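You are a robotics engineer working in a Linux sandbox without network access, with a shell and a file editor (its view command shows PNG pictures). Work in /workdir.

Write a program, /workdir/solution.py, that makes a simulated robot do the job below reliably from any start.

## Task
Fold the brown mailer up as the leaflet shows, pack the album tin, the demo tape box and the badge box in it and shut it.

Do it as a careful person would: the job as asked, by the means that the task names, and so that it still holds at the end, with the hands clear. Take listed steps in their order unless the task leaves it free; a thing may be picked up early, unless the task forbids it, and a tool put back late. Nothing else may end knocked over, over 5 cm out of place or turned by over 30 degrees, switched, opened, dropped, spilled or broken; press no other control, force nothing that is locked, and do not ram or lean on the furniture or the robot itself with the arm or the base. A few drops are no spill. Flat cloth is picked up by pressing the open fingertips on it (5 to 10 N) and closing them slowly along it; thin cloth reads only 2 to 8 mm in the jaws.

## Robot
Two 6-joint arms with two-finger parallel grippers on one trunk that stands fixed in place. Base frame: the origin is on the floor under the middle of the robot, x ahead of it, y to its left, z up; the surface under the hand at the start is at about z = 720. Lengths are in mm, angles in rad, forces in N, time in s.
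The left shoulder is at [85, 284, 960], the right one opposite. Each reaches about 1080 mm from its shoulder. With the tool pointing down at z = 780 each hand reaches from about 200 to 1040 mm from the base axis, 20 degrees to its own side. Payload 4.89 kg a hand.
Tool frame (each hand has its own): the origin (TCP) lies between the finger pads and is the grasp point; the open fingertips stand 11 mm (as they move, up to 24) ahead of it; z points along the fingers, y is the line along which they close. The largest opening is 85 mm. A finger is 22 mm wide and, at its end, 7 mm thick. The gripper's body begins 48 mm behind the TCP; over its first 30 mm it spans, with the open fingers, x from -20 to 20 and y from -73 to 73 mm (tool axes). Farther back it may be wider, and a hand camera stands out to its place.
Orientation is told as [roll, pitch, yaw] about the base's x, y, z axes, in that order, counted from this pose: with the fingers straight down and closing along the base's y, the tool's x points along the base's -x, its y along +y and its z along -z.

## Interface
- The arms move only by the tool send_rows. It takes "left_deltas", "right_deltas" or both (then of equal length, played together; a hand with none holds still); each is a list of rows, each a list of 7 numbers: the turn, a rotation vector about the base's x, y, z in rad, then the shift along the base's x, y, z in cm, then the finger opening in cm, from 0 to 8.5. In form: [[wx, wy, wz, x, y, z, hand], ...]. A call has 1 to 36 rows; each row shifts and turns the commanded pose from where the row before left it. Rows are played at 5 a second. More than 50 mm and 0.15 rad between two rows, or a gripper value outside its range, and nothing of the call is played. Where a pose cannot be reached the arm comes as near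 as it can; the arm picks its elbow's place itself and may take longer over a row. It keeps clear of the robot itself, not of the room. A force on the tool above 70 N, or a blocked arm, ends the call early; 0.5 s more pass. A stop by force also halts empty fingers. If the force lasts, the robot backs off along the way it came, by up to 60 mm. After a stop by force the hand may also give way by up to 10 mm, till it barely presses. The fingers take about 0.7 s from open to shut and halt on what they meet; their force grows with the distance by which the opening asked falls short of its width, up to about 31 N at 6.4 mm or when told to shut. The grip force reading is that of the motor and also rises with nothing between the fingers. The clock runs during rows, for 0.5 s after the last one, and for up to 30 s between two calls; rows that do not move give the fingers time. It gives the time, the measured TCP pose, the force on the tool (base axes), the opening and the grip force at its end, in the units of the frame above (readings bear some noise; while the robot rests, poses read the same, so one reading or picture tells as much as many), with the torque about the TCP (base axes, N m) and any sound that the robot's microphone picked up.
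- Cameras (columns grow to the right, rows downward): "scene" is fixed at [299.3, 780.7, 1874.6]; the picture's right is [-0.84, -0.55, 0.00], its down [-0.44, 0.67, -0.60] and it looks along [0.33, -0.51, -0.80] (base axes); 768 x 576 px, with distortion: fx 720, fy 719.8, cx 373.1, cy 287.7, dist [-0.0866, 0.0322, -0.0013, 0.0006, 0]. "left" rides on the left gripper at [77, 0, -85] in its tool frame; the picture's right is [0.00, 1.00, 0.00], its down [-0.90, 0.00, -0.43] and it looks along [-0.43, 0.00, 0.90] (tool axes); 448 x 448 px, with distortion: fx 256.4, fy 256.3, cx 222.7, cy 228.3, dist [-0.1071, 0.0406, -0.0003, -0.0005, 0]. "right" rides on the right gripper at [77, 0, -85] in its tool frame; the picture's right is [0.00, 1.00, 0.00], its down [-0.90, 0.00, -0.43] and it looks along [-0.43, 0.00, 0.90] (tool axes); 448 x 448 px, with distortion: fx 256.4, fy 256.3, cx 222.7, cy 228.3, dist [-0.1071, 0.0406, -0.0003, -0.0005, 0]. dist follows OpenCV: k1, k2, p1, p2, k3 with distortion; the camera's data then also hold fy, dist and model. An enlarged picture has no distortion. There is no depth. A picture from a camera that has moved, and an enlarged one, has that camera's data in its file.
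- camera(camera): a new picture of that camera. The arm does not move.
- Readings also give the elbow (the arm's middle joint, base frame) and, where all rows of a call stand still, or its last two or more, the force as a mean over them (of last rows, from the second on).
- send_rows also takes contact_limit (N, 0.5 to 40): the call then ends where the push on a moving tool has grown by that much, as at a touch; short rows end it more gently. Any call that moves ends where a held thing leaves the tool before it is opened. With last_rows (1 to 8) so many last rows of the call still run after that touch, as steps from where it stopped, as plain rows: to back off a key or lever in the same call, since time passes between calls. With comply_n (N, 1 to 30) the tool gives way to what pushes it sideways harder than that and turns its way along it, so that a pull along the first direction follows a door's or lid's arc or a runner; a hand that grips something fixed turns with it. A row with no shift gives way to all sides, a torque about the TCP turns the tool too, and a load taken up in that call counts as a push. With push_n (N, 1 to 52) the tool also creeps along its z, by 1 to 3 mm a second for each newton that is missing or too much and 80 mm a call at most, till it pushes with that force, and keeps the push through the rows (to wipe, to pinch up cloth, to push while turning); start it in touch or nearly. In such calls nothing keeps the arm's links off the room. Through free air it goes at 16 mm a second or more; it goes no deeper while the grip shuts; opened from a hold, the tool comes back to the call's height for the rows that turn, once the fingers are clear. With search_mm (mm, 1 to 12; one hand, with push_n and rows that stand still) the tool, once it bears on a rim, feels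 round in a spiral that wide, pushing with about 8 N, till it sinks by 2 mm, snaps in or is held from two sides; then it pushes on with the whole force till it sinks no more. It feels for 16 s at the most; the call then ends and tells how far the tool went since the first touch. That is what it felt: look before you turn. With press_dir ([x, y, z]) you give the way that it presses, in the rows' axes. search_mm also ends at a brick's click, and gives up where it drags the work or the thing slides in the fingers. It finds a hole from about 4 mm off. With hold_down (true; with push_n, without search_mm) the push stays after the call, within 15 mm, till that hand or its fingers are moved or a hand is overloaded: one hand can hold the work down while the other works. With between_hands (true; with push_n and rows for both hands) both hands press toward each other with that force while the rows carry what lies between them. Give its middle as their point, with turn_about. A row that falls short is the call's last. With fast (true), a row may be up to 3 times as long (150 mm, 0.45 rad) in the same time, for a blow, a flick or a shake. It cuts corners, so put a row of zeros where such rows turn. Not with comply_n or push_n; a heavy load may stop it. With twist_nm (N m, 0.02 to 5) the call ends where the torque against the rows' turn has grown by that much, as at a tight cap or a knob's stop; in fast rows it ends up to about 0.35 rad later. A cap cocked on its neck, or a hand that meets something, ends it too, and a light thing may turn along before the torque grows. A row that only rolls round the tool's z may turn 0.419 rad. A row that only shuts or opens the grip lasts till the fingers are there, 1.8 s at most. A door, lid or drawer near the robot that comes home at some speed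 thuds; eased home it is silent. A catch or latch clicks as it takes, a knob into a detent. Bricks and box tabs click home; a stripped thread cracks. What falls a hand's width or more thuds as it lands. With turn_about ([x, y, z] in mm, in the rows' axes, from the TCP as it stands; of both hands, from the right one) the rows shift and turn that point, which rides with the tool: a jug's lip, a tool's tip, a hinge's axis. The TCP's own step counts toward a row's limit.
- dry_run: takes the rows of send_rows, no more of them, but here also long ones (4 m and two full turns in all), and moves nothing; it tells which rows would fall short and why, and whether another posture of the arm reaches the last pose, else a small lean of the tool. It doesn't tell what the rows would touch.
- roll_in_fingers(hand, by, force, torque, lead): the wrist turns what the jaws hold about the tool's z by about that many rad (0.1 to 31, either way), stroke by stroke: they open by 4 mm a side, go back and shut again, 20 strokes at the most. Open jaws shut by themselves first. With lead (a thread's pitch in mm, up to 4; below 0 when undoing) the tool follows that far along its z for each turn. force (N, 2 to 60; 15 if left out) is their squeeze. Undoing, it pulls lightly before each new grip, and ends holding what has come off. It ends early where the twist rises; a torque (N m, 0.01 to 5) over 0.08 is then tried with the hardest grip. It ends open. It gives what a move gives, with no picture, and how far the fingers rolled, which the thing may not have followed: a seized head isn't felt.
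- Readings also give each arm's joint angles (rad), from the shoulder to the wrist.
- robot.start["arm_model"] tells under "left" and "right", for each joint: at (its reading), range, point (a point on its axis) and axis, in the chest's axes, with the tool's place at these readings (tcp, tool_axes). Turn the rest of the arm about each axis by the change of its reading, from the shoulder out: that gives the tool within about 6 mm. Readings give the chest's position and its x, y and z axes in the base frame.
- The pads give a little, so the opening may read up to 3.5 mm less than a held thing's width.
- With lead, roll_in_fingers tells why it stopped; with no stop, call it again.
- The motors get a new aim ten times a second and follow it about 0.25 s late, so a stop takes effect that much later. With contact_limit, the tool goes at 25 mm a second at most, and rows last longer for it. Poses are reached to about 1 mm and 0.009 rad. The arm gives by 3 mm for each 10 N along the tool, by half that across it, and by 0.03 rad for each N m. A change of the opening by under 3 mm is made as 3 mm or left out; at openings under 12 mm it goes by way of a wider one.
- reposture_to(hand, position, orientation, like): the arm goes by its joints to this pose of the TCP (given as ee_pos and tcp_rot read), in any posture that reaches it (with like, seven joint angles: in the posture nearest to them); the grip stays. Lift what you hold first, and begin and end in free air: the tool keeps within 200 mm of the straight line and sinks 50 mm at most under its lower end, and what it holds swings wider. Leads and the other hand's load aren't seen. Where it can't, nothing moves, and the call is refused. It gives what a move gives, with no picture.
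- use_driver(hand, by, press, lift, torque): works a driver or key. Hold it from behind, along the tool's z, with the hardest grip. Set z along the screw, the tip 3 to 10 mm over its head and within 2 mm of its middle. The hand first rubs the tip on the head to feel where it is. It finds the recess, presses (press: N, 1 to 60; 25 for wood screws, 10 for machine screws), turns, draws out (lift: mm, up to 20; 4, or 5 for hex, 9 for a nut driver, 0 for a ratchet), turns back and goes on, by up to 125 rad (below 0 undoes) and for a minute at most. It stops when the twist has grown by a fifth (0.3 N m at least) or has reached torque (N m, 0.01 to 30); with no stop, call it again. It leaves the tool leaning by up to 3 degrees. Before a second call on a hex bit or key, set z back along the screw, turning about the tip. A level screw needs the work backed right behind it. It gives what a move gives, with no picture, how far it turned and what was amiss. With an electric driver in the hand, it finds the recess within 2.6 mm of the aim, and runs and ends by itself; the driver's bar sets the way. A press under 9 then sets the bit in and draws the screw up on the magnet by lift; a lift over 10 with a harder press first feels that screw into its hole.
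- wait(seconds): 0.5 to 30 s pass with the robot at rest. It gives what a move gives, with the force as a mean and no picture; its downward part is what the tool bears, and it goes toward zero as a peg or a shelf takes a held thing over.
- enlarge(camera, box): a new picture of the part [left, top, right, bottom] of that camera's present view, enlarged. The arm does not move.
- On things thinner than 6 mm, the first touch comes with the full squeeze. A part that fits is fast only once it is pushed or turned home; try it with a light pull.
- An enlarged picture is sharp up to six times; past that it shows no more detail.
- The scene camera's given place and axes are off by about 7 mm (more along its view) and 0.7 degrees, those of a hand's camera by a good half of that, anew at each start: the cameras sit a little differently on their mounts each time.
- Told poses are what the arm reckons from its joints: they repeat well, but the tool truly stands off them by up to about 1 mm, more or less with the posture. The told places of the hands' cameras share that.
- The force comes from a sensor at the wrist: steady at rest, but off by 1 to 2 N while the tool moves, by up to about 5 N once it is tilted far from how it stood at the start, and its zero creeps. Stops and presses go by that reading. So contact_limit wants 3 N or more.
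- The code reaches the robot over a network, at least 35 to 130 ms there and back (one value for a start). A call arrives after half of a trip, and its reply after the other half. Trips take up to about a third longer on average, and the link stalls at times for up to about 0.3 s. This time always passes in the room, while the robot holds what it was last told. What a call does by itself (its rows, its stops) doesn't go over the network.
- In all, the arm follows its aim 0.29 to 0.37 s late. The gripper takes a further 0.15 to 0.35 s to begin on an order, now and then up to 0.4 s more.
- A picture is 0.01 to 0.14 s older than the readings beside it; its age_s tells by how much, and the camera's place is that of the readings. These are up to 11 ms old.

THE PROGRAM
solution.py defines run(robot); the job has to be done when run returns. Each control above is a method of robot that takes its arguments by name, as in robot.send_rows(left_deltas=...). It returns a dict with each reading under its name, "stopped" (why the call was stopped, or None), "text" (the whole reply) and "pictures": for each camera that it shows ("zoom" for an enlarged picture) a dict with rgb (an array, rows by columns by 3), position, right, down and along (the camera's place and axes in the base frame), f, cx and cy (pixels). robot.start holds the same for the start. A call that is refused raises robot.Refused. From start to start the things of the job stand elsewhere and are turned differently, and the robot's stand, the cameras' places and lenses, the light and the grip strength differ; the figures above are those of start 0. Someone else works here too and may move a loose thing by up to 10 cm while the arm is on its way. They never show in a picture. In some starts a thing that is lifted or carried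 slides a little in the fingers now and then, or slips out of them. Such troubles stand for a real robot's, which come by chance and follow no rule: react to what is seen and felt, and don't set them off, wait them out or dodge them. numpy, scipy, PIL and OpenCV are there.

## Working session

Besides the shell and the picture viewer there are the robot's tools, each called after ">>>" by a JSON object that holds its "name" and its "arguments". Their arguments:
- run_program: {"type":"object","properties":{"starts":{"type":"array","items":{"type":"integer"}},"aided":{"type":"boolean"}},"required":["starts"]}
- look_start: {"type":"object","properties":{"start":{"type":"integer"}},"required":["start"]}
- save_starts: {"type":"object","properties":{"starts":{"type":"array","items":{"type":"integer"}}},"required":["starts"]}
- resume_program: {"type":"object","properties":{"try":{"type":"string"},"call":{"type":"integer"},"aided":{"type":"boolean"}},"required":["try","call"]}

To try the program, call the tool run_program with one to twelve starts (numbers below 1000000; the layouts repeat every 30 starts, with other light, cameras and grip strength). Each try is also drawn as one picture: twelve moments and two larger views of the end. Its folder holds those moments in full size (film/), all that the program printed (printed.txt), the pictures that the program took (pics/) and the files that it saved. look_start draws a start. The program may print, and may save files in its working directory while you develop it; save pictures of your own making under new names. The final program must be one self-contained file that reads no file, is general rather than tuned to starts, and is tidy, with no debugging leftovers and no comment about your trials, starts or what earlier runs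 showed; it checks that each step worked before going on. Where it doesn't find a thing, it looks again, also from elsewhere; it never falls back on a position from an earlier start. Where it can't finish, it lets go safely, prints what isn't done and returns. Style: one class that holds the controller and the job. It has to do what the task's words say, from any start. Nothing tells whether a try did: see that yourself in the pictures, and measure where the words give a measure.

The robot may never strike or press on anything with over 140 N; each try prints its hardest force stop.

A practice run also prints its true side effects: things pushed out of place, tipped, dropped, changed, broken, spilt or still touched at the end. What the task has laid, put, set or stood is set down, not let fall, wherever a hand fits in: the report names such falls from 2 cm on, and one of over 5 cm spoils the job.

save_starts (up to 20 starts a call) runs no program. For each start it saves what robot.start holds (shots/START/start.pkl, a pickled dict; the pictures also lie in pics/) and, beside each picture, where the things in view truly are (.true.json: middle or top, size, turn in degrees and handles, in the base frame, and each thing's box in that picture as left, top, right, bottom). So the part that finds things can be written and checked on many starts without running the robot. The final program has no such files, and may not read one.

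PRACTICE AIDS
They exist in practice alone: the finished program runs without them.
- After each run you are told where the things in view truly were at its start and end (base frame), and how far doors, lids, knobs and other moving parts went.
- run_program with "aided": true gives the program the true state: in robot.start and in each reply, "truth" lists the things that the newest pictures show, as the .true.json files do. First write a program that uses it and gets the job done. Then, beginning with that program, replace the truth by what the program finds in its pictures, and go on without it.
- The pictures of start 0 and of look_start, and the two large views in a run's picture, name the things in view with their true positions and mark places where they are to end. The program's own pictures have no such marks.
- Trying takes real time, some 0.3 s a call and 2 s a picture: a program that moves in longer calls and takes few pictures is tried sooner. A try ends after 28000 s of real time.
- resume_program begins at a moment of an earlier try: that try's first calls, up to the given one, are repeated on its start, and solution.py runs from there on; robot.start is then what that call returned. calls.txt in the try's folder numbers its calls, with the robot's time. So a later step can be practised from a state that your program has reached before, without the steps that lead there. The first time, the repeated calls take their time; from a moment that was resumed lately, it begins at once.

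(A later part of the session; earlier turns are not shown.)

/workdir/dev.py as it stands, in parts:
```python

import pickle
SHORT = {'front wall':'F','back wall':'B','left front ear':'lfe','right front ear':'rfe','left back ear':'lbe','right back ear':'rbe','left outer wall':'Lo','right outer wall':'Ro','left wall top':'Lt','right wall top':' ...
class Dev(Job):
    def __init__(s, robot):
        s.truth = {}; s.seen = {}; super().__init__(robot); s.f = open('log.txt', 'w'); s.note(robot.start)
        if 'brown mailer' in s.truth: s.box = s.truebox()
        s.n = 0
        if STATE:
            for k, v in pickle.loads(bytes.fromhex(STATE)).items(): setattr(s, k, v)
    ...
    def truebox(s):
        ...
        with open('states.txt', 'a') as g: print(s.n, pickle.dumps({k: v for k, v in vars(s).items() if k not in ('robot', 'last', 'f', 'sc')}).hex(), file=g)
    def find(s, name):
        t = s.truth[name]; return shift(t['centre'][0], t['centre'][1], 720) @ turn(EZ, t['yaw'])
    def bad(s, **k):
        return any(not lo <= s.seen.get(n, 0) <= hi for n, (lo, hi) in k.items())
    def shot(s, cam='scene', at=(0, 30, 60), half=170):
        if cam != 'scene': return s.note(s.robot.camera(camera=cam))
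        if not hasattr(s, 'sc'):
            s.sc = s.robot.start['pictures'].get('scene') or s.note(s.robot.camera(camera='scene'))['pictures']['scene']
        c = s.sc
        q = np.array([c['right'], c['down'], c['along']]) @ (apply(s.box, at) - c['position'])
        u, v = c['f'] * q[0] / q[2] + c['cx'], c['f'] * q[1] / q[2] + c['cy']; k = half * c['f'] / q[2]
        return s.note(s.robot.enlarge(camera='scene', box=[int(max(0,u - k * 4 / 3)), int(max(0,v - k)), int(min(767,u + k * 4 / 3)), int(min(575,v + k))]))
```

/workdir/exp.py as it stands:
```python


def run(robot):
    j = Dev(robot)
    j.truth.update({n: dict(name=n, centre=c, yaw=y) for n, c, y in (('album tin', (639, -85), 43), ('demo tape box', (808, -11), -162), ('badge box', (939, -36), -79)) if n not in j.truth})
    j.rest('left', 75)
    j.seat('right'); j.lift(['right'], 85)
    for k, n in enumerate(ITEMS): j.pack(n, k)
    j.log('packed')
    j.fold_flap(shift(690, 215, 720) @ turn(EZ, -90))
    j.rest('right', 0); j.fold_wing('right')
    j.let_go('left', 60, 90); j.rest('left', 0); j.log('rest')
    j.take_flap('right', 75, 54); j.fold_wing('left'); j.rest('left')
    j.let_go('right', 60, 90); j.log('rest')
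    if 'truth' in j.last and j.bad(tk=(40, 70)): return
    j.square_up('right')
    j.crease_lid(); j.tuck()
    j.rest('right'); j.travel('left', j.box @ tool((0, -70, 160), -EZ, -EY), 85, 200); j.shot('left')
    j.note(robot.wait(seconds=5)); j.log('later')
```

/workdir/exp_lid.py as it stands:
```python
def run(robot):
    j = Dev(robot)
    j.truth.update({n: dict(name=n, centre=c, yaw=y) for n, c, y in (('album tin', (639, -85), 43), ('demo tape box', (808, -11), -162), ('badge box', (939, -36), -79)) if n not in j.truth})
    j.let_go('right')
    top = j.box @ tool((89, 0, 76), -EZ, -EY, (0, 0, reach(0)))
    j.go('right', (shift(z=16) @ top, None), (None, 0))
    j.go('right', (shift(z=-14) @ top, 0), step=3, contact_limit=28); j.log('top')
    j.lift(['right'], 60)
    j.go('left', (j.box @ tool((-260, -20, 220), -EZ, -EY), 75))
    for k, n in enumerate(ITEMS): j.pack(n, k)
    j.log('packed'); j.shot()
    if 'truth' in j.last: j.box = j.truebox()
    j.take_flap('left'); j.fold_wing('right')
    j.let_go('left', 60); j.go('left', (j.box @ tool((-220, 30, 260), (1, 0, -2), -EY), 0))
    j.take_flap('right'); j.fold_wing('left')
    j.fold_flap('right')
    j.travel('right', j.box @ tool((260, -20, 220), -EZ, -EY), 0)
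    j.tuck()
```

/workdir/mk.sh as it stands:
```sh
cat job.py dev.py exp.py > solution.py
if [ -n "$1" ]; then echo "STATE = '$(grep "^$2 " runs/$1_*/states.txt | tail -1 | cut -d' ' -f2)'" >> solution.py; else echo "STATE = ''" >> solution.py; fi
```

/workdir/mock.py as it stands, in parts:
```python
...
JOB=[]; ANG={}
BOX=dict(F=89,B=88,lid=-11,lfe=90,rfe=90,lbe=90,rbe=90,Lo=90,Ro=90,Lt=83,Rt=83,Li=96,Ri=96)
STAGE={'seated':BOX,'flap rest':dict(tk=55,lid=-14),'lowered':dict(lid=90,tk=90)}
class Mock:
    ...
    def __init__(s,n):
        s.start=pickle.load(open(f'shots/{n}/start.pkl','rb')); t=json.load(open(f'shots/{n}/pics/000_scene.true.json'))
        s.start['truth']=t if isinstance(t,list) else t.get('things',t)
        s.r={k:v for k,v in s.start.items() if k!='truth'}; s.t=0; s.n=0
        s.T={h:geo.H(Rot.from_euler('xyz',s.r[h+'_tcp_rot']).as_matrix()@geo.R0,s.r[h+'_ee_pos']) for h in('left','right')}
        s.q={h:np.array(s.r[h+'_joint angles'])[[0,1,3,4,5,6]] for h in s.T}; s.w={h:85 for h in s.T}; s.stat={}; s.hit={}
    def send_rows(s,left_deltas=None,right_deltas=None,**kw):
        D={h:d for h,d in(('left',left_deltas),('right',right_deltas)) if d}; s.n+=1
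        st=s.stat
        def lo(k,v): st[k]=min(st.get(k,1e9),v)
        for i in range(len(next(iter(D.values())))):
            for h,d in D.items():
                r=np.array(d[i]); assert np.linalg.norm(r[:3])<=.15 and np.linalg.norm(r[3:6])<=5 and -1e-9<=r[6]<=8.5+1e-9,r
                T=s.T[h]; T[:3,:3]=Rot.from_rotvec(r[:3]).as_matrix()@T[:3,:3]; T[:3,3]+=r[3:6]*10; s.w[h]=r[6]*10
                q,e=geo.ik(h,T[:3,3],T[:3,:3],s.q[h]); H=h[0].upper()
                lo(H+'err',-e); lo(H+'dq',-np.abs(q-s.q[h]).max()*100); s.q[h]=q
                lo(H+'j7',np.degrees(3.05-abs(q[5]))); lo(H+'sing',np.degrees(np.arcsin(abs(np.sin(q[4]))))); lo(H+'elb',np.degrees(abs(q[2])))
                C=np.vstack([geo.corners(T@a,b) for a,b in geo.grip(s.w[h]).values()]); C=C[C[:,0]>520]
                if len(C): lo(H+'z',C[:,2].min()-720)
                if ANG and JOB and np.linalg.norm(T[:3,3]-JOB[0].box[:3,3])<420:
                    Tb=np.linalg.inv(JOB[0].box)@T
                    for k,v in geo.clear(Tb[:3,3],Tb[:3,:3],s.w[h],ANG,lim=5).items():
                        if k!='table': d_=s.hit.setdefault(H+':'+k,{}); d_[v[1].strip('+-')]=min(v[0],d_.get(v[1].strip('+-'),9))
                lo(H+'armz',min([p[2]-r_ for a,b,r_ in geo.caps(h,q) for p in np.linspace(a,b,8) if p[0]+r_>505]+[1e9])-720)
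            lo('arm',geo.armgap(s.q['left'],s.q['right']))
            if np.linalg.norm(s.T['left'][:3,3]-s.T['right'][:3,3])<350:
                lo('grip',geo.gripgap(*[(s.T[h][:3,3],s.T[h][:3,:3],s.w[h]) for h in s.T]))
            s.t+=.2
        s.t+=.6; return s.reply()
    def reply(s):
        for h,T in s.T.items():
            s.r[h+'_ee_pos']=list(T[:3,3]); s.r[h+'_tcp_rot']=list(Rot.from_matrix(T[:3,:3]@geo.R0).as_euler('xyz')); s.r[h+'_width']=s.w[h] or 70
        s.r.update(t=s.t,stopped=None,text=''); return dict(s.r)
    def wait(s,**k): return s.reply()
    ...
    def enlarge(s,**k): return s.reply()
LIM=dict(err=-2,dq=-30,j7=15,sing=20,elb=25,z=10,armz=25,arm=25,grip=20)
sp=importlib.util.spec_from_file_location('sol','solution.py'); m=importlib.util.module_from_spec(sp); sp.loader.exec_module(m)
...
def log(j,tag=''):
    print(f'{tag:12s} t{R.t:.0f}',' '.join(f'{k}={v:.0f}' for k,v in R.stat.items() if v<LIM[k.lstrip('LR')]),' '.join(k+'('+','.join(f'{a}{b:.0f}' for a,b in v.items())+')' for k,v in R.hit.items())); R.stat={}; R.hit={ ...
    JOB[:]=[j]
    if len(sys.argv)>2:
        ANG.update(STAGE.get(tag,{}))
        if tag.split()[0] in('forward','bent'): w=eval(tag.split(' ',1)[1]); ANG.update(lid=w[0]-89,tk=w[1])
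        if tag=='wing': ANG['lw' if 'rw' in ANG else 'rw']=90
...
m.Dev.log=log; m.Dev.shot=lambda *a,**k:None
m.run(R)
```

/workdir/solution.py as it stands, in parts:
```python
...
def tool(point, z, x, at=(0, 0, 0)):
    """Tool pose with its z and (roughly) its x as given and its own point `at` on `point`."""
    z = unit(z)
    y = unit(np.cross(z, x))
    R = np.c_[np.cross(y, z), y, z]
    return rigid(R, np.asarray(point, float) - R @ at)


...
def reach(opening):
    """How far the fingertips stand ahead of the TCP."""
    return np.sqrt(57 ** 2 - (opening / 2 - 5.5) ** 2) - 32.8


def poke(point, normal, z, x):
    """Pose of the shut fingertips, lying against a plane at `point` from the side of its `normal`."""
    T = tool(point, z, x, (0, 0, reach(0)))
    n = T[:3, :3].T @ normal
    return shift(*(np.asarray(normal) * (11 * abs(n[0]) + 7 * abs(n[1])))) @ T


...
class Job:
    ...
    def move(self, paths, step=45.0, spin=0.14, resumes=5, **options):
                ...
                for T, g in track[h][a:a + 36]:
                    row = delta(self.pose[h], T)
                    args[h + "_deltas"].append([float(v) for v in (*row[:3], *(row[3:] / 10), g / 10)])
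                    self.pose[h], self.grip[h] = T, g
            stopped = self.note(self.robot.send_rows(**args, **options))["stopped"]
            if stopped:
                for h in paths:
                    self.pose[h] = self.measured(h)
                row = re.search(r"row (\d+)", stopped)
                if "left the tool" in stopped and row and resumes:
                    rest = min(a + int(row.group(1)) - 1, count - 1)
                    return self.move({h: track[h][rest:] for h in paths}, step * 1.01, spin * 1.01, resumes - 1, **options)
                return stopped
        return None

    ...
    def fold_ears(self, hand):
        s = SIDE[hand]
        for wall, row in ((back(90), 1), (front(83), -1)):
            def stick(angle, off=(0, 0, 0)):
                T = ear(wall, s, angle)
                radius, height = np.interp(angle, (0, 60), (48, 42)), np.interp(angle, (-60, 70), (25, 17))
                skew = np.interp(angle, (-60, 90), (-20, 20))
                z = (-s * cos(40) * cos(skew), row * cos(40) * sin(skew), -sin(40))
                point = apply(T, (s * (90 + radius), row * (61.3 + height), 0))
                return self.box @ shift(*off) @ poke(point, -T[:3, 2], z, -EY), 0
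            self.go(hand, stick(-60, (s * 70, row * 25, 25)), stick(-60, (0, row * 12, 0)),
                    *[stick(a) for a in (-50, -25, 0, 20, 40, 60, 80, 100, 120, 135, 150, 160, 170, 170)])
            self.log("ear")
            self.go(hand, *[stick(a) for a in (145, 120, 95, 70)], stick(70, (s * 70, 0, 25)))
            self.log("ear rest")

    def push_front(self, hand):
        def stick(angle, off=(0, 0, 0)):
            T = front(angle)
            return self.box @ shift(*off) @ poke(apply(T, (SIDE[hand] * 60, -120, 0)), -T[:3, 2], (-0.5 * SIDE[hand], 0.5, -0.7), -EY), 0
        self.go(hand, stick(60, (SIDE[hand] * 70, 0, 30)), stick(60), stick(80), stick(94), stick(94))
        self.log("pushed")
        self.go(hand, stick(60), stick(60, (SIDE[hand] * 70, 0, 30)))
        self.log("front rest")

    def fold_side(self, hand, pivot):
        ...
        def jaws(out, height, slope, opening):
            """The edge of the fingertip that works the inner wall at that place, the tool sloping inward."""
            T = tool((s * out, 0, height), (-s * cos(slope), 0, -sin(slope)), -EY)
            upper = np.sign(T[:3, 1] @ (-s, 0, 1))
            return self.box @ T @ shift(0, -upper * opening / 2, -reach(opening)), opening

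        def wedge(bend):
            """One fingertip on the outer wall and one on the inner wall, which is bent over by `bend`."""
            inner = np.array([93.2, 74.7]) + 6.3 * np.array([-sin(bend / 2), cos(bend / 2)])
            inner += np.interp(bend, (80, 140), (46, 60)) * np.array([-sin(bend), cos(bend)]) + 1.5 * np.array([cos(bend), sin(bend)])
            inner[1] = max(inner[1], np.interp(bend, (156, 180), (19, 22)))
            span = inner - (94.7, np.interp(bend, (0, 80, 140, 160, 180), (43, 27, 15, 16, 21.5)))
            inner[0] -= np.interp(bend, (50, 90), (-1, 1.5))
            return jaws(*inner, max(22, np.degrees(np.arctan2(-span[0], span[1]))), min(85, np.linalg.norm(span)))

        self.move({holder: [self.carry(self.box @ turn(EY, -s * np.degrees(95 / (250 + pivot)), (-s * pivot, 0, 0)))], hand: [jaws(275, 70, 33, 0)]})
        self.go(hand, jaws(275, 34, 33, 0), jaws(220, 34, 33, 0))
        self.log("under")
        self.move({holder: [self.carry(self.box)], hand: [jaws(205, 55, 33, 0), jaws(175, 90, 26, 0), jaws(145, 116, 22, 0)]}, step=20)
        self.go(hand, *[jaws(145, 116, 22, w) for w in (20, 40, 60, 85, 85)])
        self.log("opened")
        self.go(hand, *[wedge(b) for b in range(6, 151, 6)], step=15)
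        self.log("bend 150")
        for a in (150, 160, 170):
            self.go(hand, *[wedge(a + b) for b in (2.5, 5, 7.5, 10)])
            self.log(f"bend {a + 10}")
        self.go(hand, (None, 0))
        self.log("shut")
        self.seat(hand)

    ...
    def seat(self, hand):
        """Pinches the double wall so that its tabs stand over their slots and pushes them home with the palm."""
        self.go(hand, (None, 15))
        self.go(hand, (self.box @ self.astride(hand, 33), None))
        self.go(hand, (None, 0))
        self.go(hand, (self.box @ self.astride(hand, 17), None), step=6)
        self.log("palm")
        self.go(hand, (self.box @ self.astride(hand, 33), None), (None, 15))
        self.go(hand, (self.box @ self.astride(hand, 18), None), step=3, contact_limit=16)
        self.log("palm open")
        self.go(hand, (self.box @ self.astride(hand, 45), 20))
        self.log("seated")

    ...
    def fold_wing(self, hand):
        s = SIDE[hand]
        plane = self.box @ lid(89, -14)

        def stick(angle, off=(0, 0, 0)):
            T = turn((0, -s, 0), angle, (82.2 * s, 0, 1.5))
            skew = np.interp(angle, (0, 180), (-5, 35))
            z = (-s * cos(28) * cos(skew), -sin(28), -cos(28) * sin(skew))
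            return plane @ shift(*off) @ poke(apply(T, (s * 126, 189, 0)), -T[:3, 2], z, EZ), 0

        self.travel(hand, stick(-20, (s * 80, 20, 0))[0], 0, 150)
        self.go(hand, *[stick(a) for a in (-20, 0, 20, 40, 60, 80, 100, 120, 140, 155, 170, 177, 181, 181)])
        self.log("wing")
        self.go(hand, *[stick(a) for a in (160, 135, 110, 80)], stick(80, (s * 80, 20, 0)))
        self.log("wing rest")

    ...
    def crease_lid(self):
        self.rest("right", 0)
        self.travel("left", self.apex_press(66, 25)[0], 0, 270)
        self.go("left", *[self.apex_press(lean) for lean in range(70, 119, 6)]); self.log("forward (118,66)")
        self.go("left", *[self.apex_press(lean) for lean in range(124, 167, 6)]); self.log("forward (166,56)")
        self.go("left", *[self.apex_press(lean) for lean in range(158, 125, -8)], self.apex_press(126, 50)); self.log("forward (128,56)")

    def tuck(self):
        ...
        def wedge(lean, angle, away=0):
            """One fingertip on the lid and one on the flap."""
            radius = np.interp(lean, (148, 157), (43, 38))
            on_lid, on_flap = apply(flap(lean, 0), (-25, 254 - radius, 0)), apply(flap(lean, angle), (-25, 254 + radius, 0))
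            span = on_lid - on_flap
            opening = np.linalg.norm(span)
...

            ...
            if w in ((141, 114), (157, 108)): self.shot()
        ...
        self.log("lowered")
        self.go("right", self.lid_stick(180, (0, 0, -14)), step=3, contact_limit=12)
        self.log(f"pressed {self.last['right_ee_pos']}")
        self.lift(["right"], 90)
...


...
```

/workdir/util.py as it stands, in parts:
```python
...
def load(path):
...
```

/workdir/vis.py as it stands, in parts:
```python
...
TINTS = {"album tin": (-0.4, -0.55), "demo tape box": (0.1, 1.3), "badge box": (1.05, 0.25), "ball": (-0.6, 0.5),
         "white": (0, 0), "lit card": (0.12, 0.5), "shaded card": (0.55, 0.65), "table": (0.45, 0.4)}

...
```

View /workdir/tmp/m.png

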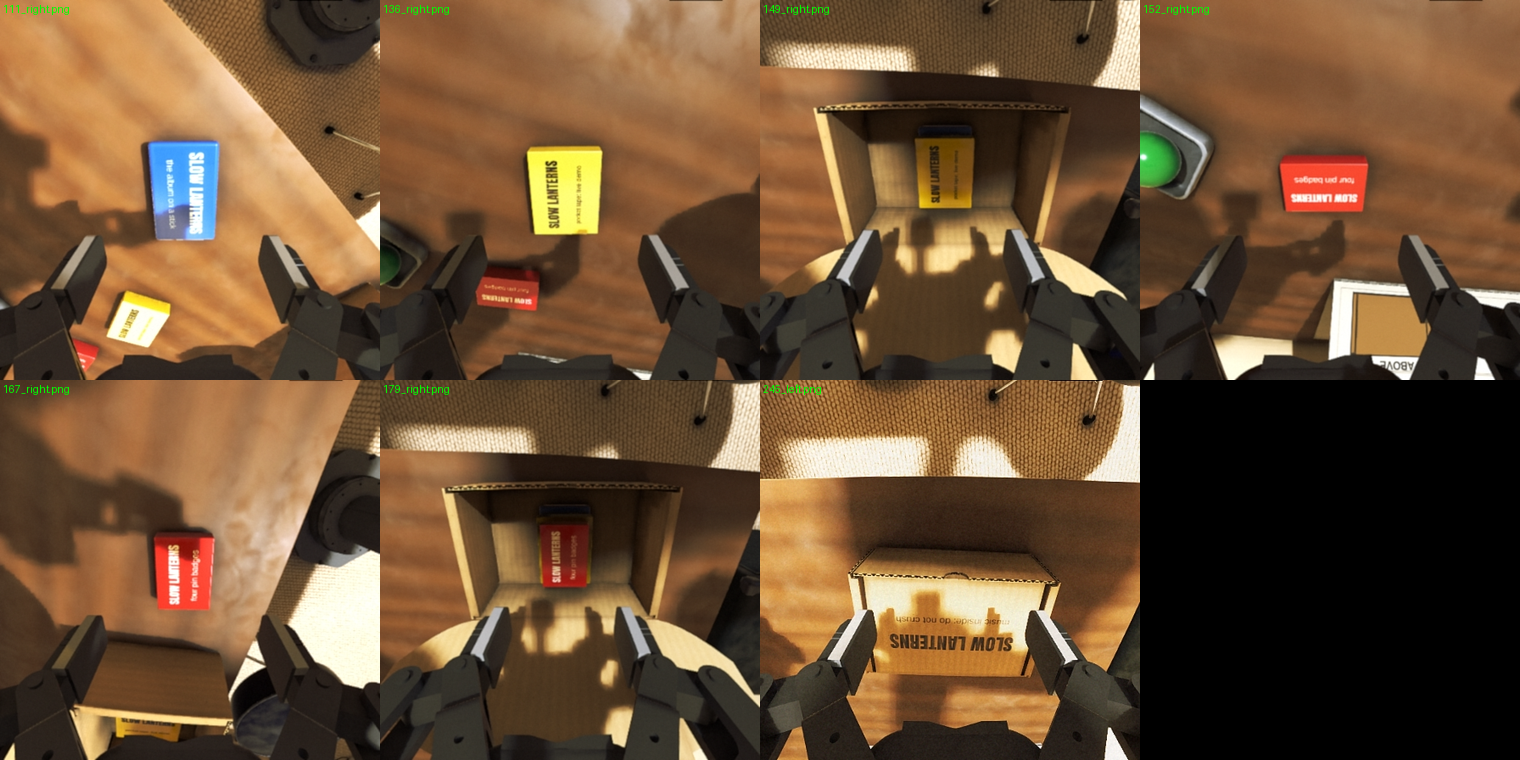

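```bash
cd /workdir && cat > job.py <<'EOF'
"""Folds the brown mailer, packs the three things in it and shuts it.

Poses are 4 x 4 matrices, lengths are in mm and angles in degrees. The mailer's frame has its origin on the table under
the middle of the base, X toward the right side wall and Y toward the lid.
"""
import re
from itertools import product

import cv2
import numpy as np
from scipy.optimize import least_squares
from scipy.spatial.transform import Rotation

HANDS = ("left", "right")
SIDE = {"left": -1, "right": 1}
OTHER = {"left": "right", "right": "left"}
ARM_FOOT = {"left": np.array([60, 420, 960]), "right": np.array([60, -420, 960])}
CAMERA = (77, 0, -85)
FINGERS = np.array([(0, 330), (70, 325), (95, 275), (125, 262), (145, 275), (140, 340), (125, 392), (323, 392),
                    (308, 340), (303, 275), (323, 262), (353, 275), (378, 325), (448, 330), (448, 448), (0, 448)])
EX, EY, EZ = np.eye(3)
DOWN = np.diag([-1.0, 1.0, -1.0])
TABLE = 720.0
ITEMS = {"album tin": (89, 53), "demo tape box": (75, 56), "badge box": (66, 46)}
ITEM_HEIGHT = 16
# Colours as log(red / green) and log(green / blue).
TINTS = {"album tin": (-0.4, -0.55), "demo tape box": (0.1, 1.3), "badge box": (1.05, 0.25), "ball": (-0.6, 0.5),
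         "white": (0, 0), "lit card": (0.12, 0.5), "shaded card": (0.55, 0.65), "table": (0.45, 0.4)}
HALF_BLANK = [(10, -132.7), (90, -132.7), (122, -127.8), (147, -114.3), (147, -62), (166.4, -62), (172.7, -58), (245, -55.5),
              (245, 55.5), (172.7, 58), (166.4, 62), (147, 62), (147, 114.3), (122, 127.8), (90, 130.3), (92, 136.6),
              (103, 140.1), (113, 146.6), (123, 155.6), (135, 168.6), (145.8, 185.6), (145.8, 223.6), (82.2, 247.6),
              (77, 254), (77, 300), (71, 315), (56, 321), (0, 321)]


# Geometry

def sin(deg):
    return np.sin(np.radians(deg))


def cos(deg):
    return np.cos(np.radians(deg))


def unit(v):
    v = np.asarray(v, float)
    return v / np.linalg.norm(v)


def rigid(R=np.eye(3), p=(0, 0, 0)):
    T = np.eye(4)
    T[:3, :3], T[:3, 3] = R, p
    return T


def shift(x=0.0, y=0.0, z=0.0):
    return rigid(p=(x, y, z))


def turn(axis, deg, about=(0, 0, 0)):
    R = Rotation.from_rotvec(unit(axis) * np.radians(deg)).as_matrix()
    return rigid(R, np.asarray(about, float) - R @ about)


def on_table(x, y, yaw):
    return shift(x, y, TABLE) @ turn(EZ, yaw)


def apply(T, points):
    return np.asarray(points, float) @ T[:3, :3].T + T[:3, 3]


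def within(T, points):
    """The points in the frame T."""
    return apply(np.linalg.inv(T), points)


def delta(A, B):
    """Rotation vector (rad) and shift that take pose A to pose B."""
    return np.r_[Rotation.from_matrix(B[:3, :3] @ A[:3, :3].T).as_rotvec(), B[:3, 3] - A[:3, 3]]


def between(A, B, part):
    d = delta(A, B) * part
    return rigid(Rotation.from_rotvec(d[:3]).as_matrix() @ A[:3, :3], A[:3, 3] + d[3:])


def near(A, B, distance, angle):
    d = delta(A, B)
    return np.linalg.norm(d[3:]) < distance and np.degrees(np.linalg.norm(d[:3])) < angle


def box_gap(points, middle, half):
    """Distance of each point from an upright box."""
    return np.linalg.norm(np.maximum(np.abs(points - np.asarray(middle)) - half, 0), axis=-1)


# The hands

def tool(point, z, x, at=(0, 0, 0)):
    """Tool pose with its z and (roughly) its x as given and its own point `at` on `point`."""
    z = unit(z)
    y = unit(np.cross(z, x))
    R = np.c_[np.cross(y, z), y, z]
    return rigid(R, np.asarray(point, float) - R @ at)


def reach(opening):
    """How far the fingertips stand ahead of the TCP."""
    return np.sqrt(57 ** 2 - (opening / 2 - 5.5) ** 2) - 32.8


def poke(point, normal, z, x):
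    """Pose of the shut fingertips, lying against a plane at `point` from the side of its `normal`."""
    T = tool(point, z, x, (0, 0, reach(0)))
    n = T[:3, :3].T @ normal
    return shift(*(np.asarray(normal) * (11 * abs(n[0]) + 7 * abs(n[1])))) @ T


def posture(hand, T):
    """How far the arm is stretched (817 is straight) and how far the wrist is rolled at this pose."""
    wrist = T[:3, 3] - 242 * T[:3, 2] - ARM_FOOT[hand]
    heading = np.arctan2(wrist[1], wrist[0]) - SIDE[hand] * np.arcsin(min(1, 134 / np.hypot(*wrist[:2])))
    out = np.array([np.cos(heading), np.sin(heading), 0])
    link = unit(np.cross(T[:3, 2], np.cross(EZ, out)))
    wrist -= 100 * link
    return np.hypot(wrist @ out, wrist[2]), np.degrees(np.arctan2(link @ T[:3, 1], -link @ T[:3, 0]))


def viewpoint(hand, target, heading, height):
    """An upright pose within reach from which the hand's camera looks along `heading` at `target`."""
    ahead = np.array([cos(heading), sin(heading), 0])
    T = tool(np.array([*target[:2], TABLE + height]) - 0.3 * height * ahead, -EZ, -ahead, CAMERA)
    while posture(hand, T)[0] > 790:
        T = shift(*(10 * unit(ARM_FOOT[hand] - T[:3, 3]))) @ T
    return T


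# The mailer's panels, each as the turn from where it lies in the flat blank

def front(angle):
    return turn(-EX, angle, (0, -61.3, 1.5))


def back(angle):
    return turn(EX, angle, (0, 61.3, 1.5))


def ear(wall, side, angle):
    return wall @ turn((0, -side, 0), angle, (90 * side, 0, 1.5))


def lid(wall, lean):
    return back(wall) @ turn(EX, lean - wall, (0, 133.6, 1.5))


def flap(lean, angle):
    return lid(89, lean) @ turn(EX, angle, (0, 254, 1.5))


# Pictures

def edges(line, height, spacing=4):
    """Points with the directions toward the card, along a line that has the card on its left and its mirror image."""
    found = []
    for a, b in zip(line, line[1:]):
        a, b = np.array([*a, height]), np.array([*b, height])
        count = int(np.linalg.norm(b - a) / spacing)
        found += [(a + (b - a) * (k + 0.5) / count, np.cross(EZ, unit(b - a))) for k in range(count)]
    return np.vstack([found, np.array(found) * (-1, 1, 1)])


BLANK = edges(HALF_BLANK, 3)
RIM = np.vstack([edges([(14, -62.8), (88, -62.8)], 73, 2), edges([(94.7, -58), (94.7, 20)], 75, 2)])


def mounted(view, error):
    """The view corrected for its camera's mount: three turns and three shifts in the camera's own axes."""
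    axes = Rotation.from_rotvec(np.radians(error[:3])).as_matrix() @ view["told axes"]
    return dict(view, axes=axes, place=view["position"] + error[3:] @ view["told axes"])


def sample(view, points):
    """The picture's lightness at a grid of points, NaN where they do not show."""
    q = (points - view["place"]) @ view["axes"].T
    xy = q[..., :2] / np.maximum(q[..., 2:], 1)
    r2 = np.minimum((xy ** 2).sum(-1, keepdims=True), 2)
    pixels = xy * (1 + view["dist"][0] * r2 + view["dist"][1] * r2 ** 2) * view["f"] + (view["cx"], view["cy"])
    return cv2.remap(view["rgb"][..., 1], np.float32(pixels), None, cv2.INTER_LINEAR, borderValue=np.nan)


def land(view, rays, height):
    """Where rays, given in the camera's axes, come down to that height over the table."""
    rays = rays @ view["axes"]
    return view["place"] + rays * ((TABLE + height - view["place"][2]) / rays[:, 2])[:, None]


def search(view, model, guess, spread, turns, step):
    """The pose within `spread` and `turns` of the guess at which most of the model lies on edges in the picture."""
    size, span = int(np.linalg.norm(model[:, 0, :2], axis=1).max() / step) + 2, int(spread / step)
    x, y = np.meshgrid(*[np.arange(-size - span, size + span + 1) * step] * 2)
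    top = np.log(sample(view, apply(guess, np.dstack([x, y, np.full(x.shape, model[:, 0, 2].mean())]))))
    slope = np.nan_to_num(np.dstack(np.gradient(top)[::-1]))
    slope = cv2.GaussianBlur(slope / (np.linalg.norm(slope, axis=2, keepdims=True) + 0.15), None, 1.0)
    best = (-np.inf,)
    for angle in range(-turns, turns + 1, 3):
        turned = apply(turn(EZ, angle), model)[..., :2]
        pattern = np.zeros((2 * size + 1, 2 * size + 1, 2), np.float32)
        column, row = np.round(turned[:, 0] / step + size).astype(int).T
        pattern[row, column] = turned[:, 1]
        _, score, _, at = cv2.minMaxLoc(cv2.matchTemplate(slope, pattern, cv2.TM_CCORR))
        if score > best[0]:
            best = (score, guess @ shift(*((np.array(at) - span) * step)) @ turn(EZ, angle))
    return best[1]


def trace(view, model, pose, width):
    """The model's points whose edge shows within `width`, the rays to those edges, and how many points are in view."""
    offsets = np.arange(-width - 2, width + 2.1, 0.25)
    points = apply(pose, model[:, :1] + offsets[:, None] * model[:, 1:])
    profile = sample(view, points)
    seen = np.isfinite(profile).all(1)
    profile = np.nan_to_num(profile)
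    rise = cv2.GaussianBlur(profile[:, 8:] - profile[:, :-8], (9, 1), 0)
    rows, peak = np.arange(len(model)), rise.argmax(1)
    good = seen & (peak > 3) & (peak < rise.shape[1] - 4) & (rise[rows, peak] > 0.1 * profile[rows, peak])
    return model[good], (points[rows, peak + 4][good] - view["place"]) @ view["axes"].T, seen.sum()


def patches(view, name, height):
    """The rectangles around the patches of that colour, taken to lie at `height`: their poses and sides."""
    tint = np.nan_to_num(-np.diff(np.log(cv2.GaussianBlur(view["rgb"], (3, 3), 0))))
    nearest = np.linalg.norm(tint[:, :, None] - list(TINTS.values()), axis=3).argmin(2)
    patch = cv2.morphologyEx(np.uint8(nearest == list(TINTS).index(name)), cv2.MORPH_CLOSE, np.ones((3, 3)))
    lens = np.array([[view["f"], 0, view["cx"]], [0, view["f"], view["cy"]], [0, 0, 1]])
    for contour in cv2.findContours(patch, cv2.RETR_EXTERNAL, cv2.CHAIN_APPROX_NONE)[0]:
        if cv2.contourArea(contour) > 60:
            rays = cv2.undistortPoints(np.float64(contour), lens, np.array(view["dist"]))[:, 0]
            points = land(view, np.c_[rays, np.ones(len(rays))], height)
            middle, sides, angle = cv2.minAreaRect(np.float32(points[:, :2]))
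            yield on_table(*middle, angle + 90 * (sides[0] < sides[1])), np.sort(sides)[::-1]


def spot(view, name, level=0):
    """The pose of that item if the picture shows all of it."""
    best = (14, None)
    for pose, sides in patches(view, name, (level + 0.5) * ITEM_HEIGHT):
        eye = within(pose, view["place"])
        error = np.abs(sides - ITEMS[name] - ITEM_HEIGHT * np.abs(eye[:2]) / eye[2]).max()
        if error < best[0]:
            best = (error, pose)
    return best[1]


class Job:
    def __init__(self, robot):
        self.robot = robot
        self.last = robot.start
        self.pose = {h: self.measured(h) for h in HANDS}
        self.grip = {h: min(85.0, self.last[h + "_width"]) for h in HANDS}
        self.mount = {h: np.zeros(6) for h in HANDS}
        self.box = on_table(720, 200, -90)  # the mailer; until it is seen, only where the search begins
        self.hold = None  # the holding hand in the mailer's frame
        self.edge = None  # x of the table's front edge
        self.items = {}
        self.ball = None
        self.clicks = 0

    def run(self):
        steps = (("laying the blank ready", self.lay_out), ("the front and back walls", self.fold_walls),
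                 ("the side walls", self.fold_sides), ("packing", self.pack_all),
                 ("the lid's flap and wings", self.fold_lid), ("shutting the lid", self.shut))
        for k, (_, step) in enumerate(steps):
            try:
                step()
            except (RuntimeError, self.robot.Refused) as trouble:
                print(f"Stopped: {trouble}. Not done: {', '.join(name for name, _ in steps[k:])}.")
                return self.withdraw()
        print("The mailer is folded, packed and shut.")

    # Moving

    def note(self, reply):
        self.last = reply
        self.clicks += str(reply.get("heard")).count("click")
        return reply

    def measured(self, hand):
        R = Rotation.from_euler("xyz", self.last[hand + "_tcp_rot"]).as_matrix()
        return rigid(R @ DOWN, self.last[hand + "_ee_pos"])

    def move(self, paths, step=45.0, spin=0.14, **options):
        """Plays {hand: [(pose, opening), ...]}, None for what stays. Tells whether a touch ended it."""
        track = {h: [(self.pose[h], self.grip[h])] for h in paths}
        for k in range(max(len(path) for path in paths.values())):
            legs = {}
            for h, path in paths.items():
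                (A, g0), (B, g1) = track[h][-1], path[k] if k < len(path) else (None, None)
                legs[h] = (A, A if B is None else B, g0, g0 if g1 is None else g1)
            lengths = [np.linalg.norm(delta(A, B).reshape(2, 3), axis=1) / (spin, step) for A, B, _, _ in legs.values()]
            n = max(1, int(np.ceil(np.max(lengths) - 1e-6)))
            for h, (A, B, g0, g1) in legs.items():
                track[h] += [(between(A, B, i / n), g0 + (g1 - g0) * i / n) for i in range(1, n + 1)]
        count = len(next(iter(track.values())))
        for first in range(1, count, 36):
            rows = {h + "_deltas": [] for h in paths}
            for h in paths:
                for T, opening in track[h][first:first + 36]:
                    row = delta(self.pose[h], T)
                    rows[h + "_deltas"].append([float(v) for v in (*row[:3], *(row[3:] / 10), opening / 10)])
                    self.pose[h], self.grip[h] = T, opening
            stopped = self.note(self.robot.send_rows(**rows, **options))["stopped"]
            if stopped:
                self.pose.update({h: self.measured(h) for h in paths})
                row = re.search(r"row (\d+)", stopped)
                if "left the tool" in stopped and row:
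                    rest = min(first + int(row.group(1)) - 1, count - 1)
                    return self.move({h: track[h][rest:] for h in paths}, step, spin, **options)
                if "contact_limit" not in options:
                    raise RuntimeError(stopped)
                return True
        return False

    def go(self, hand, *path, **options):
        return self.move({hand: list(path)}, **options)

    def lift(self, hand, height):
        self.go(hand, (shift(z=height) @ self.pose[hand], None))

    def travel(self, hand, goal, opening=None, height=0):
        """Moves over to `goal`, no lower than `height` on the way, rolling the wrist the way that its range allows."""
        ends = [shift(z=max(0, TABLE + height - T[2, 3])) @ T for T in (self.pose[hand], goal)]
        rolls = [posture(hand, T)[1] for T in ends]
        plain = [T @ turn(EZ, -roll) for T, roll in zip(ends, rolls)]
        way = [between(*plain, k) @ turn(EZ, np.interp(k, (0, 1), rolls)) for k in (0.25, 0.5, 0.75)]
        self.go(hand, *[(T, opening) for T in (ends[0], *way, ends[1], goal)])

    def rest(self, hand, opening=None, height=0):
        """Takes the hand to its waiting place beside the mailer."""
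        self.travel(hand, self.box @ tool((SIDE[hand] * 235, -50, 170), -EZ, -EY), opening, height)

    def pinch(self, hand, thickness):
        """Shuts the fingers and tells whether they hold something that thick."""
        self.go(hand, (None, 0))
        self.log(f"pinch {hand} {self.last[hand + '_width']} {self.last[hand + '_finger_force']}")
        return self.holds(hand, thickness)

    def holds(self, hand, thickness):
        return max(1.0, thickness - 4) < self.last[hand + "_width"] < thickness + 4

    def let_go(self, hand, opening=30, away=60):
        self.go(hand, (None, opening))
        self.go(hand, (self.pose[hand] @ shift(z=-away), None))

    def carry(self, box):
        """The holding hand's waypoint that puts the mailer at `box`."""
        return box @ self.hold, None

    def withdraw(self):
        """Puts down what an upright hand carries, opens both hands and takes them clear."""
        for hand in HANDS:
            try:
                self.pose[hand] = self.measured(hand)
                if self.grip[hand] == 0 and self.last[hand + "_width"] > 30:
                    self.go(hand, (shift(z=TABLE - self.pose[hand][2, 3]) @ self.pose[hand], None), contact_limit=4)
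                self.let_go(hand, min(85, self.last[hand + "_width"] + 16), 90)
            except (RuntimeError, self.robot.Refused) as trouble:
                print(f"The {hand} hand may not be clear: {trouble}.")

    @staticmethod
    def need(worked, complaint):
        if not worked:
            raise RuntimeError(complaint)

    # Looking

    def look(self, hand):
        """A picture from the hand's camera, with the open fingers blanked out."""
        self.note(self.robot.wait(seconds=0.5))
        view = dict(self.robot.camera(camera=hand)["pictures"][hand], hand=hand)
        view["rgb"] = cv2.fillPoly(np.float32(view["rgb"]) + 8, [FINGERS], (np.nan,) * 3)
        view["told axes"] = np.array([view["right"], view["down"], view["along"]])
        return mounted(view, self.mount[hand])

    def look_from(self, hand, pose, height=0):
        self.travel(hand, pose, 85, height)
        return self.look(hand)

    def match(self, views, model, pose, calibrate=False):
        """Fits the model's edges to the pictures, if asked with the cameras' mounts. None where they do not agree."""
        mount = np.r_[self.mount["left"], self.mount["right"]]
        doubt = np.tile(np.repeat((0.3, 2.5), 3), 2)

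        def corrected(view, mounts):
            return mounted(view, mounts.reshape(2, 6)[HANDS.index(view["hand"])])

        def gaps(x):
            T = pose @ shift(*x[:2]) @ turn(EZ, x[2])
            return [((within(T, land(corrected(view, x[3:] if calibrate else mount), rays, points[:, 0, 2])) - points[:, 0])
                     * points[:, 1]).sum(1) for view, (points, rays, _) in zip(views, traces)]

        for width in (14, 8, 4, 3) if calibrate else (6, 4, 3):
            traces = [trace(corrected(view, mount), model, pose, width) for view in views]
            x = least_squares(lambda x: np.r_[np.concatenate(gaps(x)), x[:3] / 50, x[3:] / doubt[:len(x) - 3]],
                              np.r_[0, 0, 0, mount][:15 if calibrate else 3], loss="soft_l1", f_scale=width / 6).x
            agreeing = [np.sum(np.abs(gap) < 1.5) for gap in gaps(x)]
            pose = pose @ shift(*x[:2]) @ turn(EZ, x[2])
            mount = x[3:] if calibrate else mount
        self.seen_pose(pose, f"{agreeing}/{[t[2] for t in traces]}" + (f" {mount.round(1)}" if calibrate else ""))
        if sum(agreeing) < 50 or any(count < 0.45 * seen for count, (_, _, seen) in zip(agreeing, traces)):
            return None
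        self.mount = dict(zip(HANDS, mount.reshape(2, 6)))
        return pose

    def locate(self, views, model, spread=130, turns=45, step=3):
        """Takes the mailer's pose from the pictures and tells whether they show it."""
        pose = self.match(views, model, search(views[0], model, self.box, spread, turns, step))
        if pose is not None:
            self.box = pose
        return pose is not None

    def note_things(self, view):
        for name in ITEMS:
            pose = spot(view, name)
            if pose is not None:
                self.items[name] = pose
        for pose, sides in patches(view, "ball", 35):
            if 25 < sides[0] < 75:
                self.ball = pose[:3, 3]

    def find_blank(self):
        for target in (apply(self.box, (0, 60, 0)), (700, 50), (700, 350), (750, -150)):
            if self.locate([self.look_from("left", viewpoint("left", target, 0, 400), 200)], BLANK, 220, 180, 4):
                return
        raise RuntimeError("the mailer is not to be seen")

    def calibrate(self):
        """Looks at the flat blank from several sides, which tells its pose and how the cameras sit on the hands."""
        for _ in range(3):
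            middle = apply(self.box, (0, 50, 0))
            views = [self.look_from("left", viewpoint("left", middle, *way), 200) for way in ((-100, 300), (0, 400), (90, 330))]
            self.travel("left", tool((560, 480, TABLE + 250), -EZ, -EX))
            views += [self.look_from("right", viewpoint("right", middle, *way), 180) for way in ((10, 270), (105, 330))]
            self.travel("right", viewpoint("right", (760, -120), 0, 400))
            pose = self.match(views, BLANK, self.box, calibrate=True)
            if pose is not None:
                self.box = pose
                return
            self.find_blank()
        raise RuntimeError("the pictures of the blank do not agree")

    def survey(self, names):
        """Looks over the right part of the table till these items have been seen."""
        targets = [self.items.pop(name)[:3, 3] for name in names if name in self.items]
        for target, heading in product((*targets, (760, -120), (930, -50), (720, -300), (800, 100)), (0, 50)):
            self.note_things(self.look_from("right", viewpoint("right", target, heading, 400), 290))
            if all(name in self.items for name in names):
                return True
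        return False

    def find_box(self):
        """Finds the folded box by its rim, from above with the left hand. Gives the picture."""
        for x, y, height in ((0, 45, 290), (0, 30, 340), (-70, 45, 340), (70, 45, 340)):
            view = self.look_from("left", self.box @ tool((x, y, height), -EZ, -EY), 290)
            if self.locate([view], RIM, step=2):
                return view
        raise RuntimeError("the box is not to be seen")

    # Laying the blank at the table's edge

    def lay_out(self):
        self.travel("right", viewpoint("right", (700, -250), 0, 400), 85, 250)
        self.find_blank()
        self.calibrate()
        self.survey(ITEMS)
        self.feel_edge()
        for _ in range(8):
            self.find_blank()
            goal = self.choose_place()
            if not near(self.box, goal, 12, 3):
                self.slide_blank(goal)
            elif self.hold_base():
                return
            self.travel("right", viewpoint("right", (700, -150), 0, 300), 85, 120)
        raise RuntimeError("the blank does not come to the table's edge")

    def feel_edge(self):
        def tip(x, height):
            return tool((x, -200, TABLE + height), -EZ, -EX, (11, 0, reach(0))), 0

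        self.travel("right", *tip(420, 80))
        self.go("right", tip(420, -10))
        self.need(self.go("right", tip(680, -10), step=20, contact_limit=5), "the table's edge is not to be felt")
        self.edge = self.pose["right"][0, 3] + 11
        self.log(f"edge {self.edge:.0f}")
        self.go("right", tip(self.edge - 45, -10), tip(self.edge - 45, 150))

    def item_gap(self, points):
        """How near the points come to any item that lies on the table."""
        return min([box_gap(within(pose, points), (0, 0, 0), (*np.divide(ITEMS[name], 2), ITEM_HEIGHT)).min()
                    for name, pose in self.items.items()], default=100)

    def choose_place(self):
        """A pose with the front wall over the table's edge that the blank reaches without pushing an item."""
        def cost(goal):
            gap = min(self.item_gap(apply(between(self.box, goal, part), BLANK[::3, 0])) for part in (0.4, 0.7, 1))
            return abs(goal[1, 3] - 255) + 5 * max(0, 12 - gap) - 30 * near(self.box, goal, 12, 3)

        x = np.clip(665, self.edge + 64, self.edge + 88)
        return min((on_table(x, y, -90) for y in range(235, 316, 10)), key=cost)

    def slide_blank(self, goal):
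        """Cages the flat blank by two opposite inner corners and slides it toward `goal`, as far as the arms can."""
        way = [between(self.box, goal, k / 10) for k in range(11)]
        best = (-np.inf,)
        for corner in product((-1, 1), (1, -1), (0,)):
            spots = {h: -SIDE[h] * np.multiply(corner, (154, 73, 0)) for h in HANDS}
            count = 0
            for T in way:
                at = {h: apply(T, spots[h]) for h in HANDS}
                if at["left"][1] < at["right"][1] or any(np.hypot(*(at[h] - ARM_FOOT[h])[:2]) > 890 for h in HANDS):
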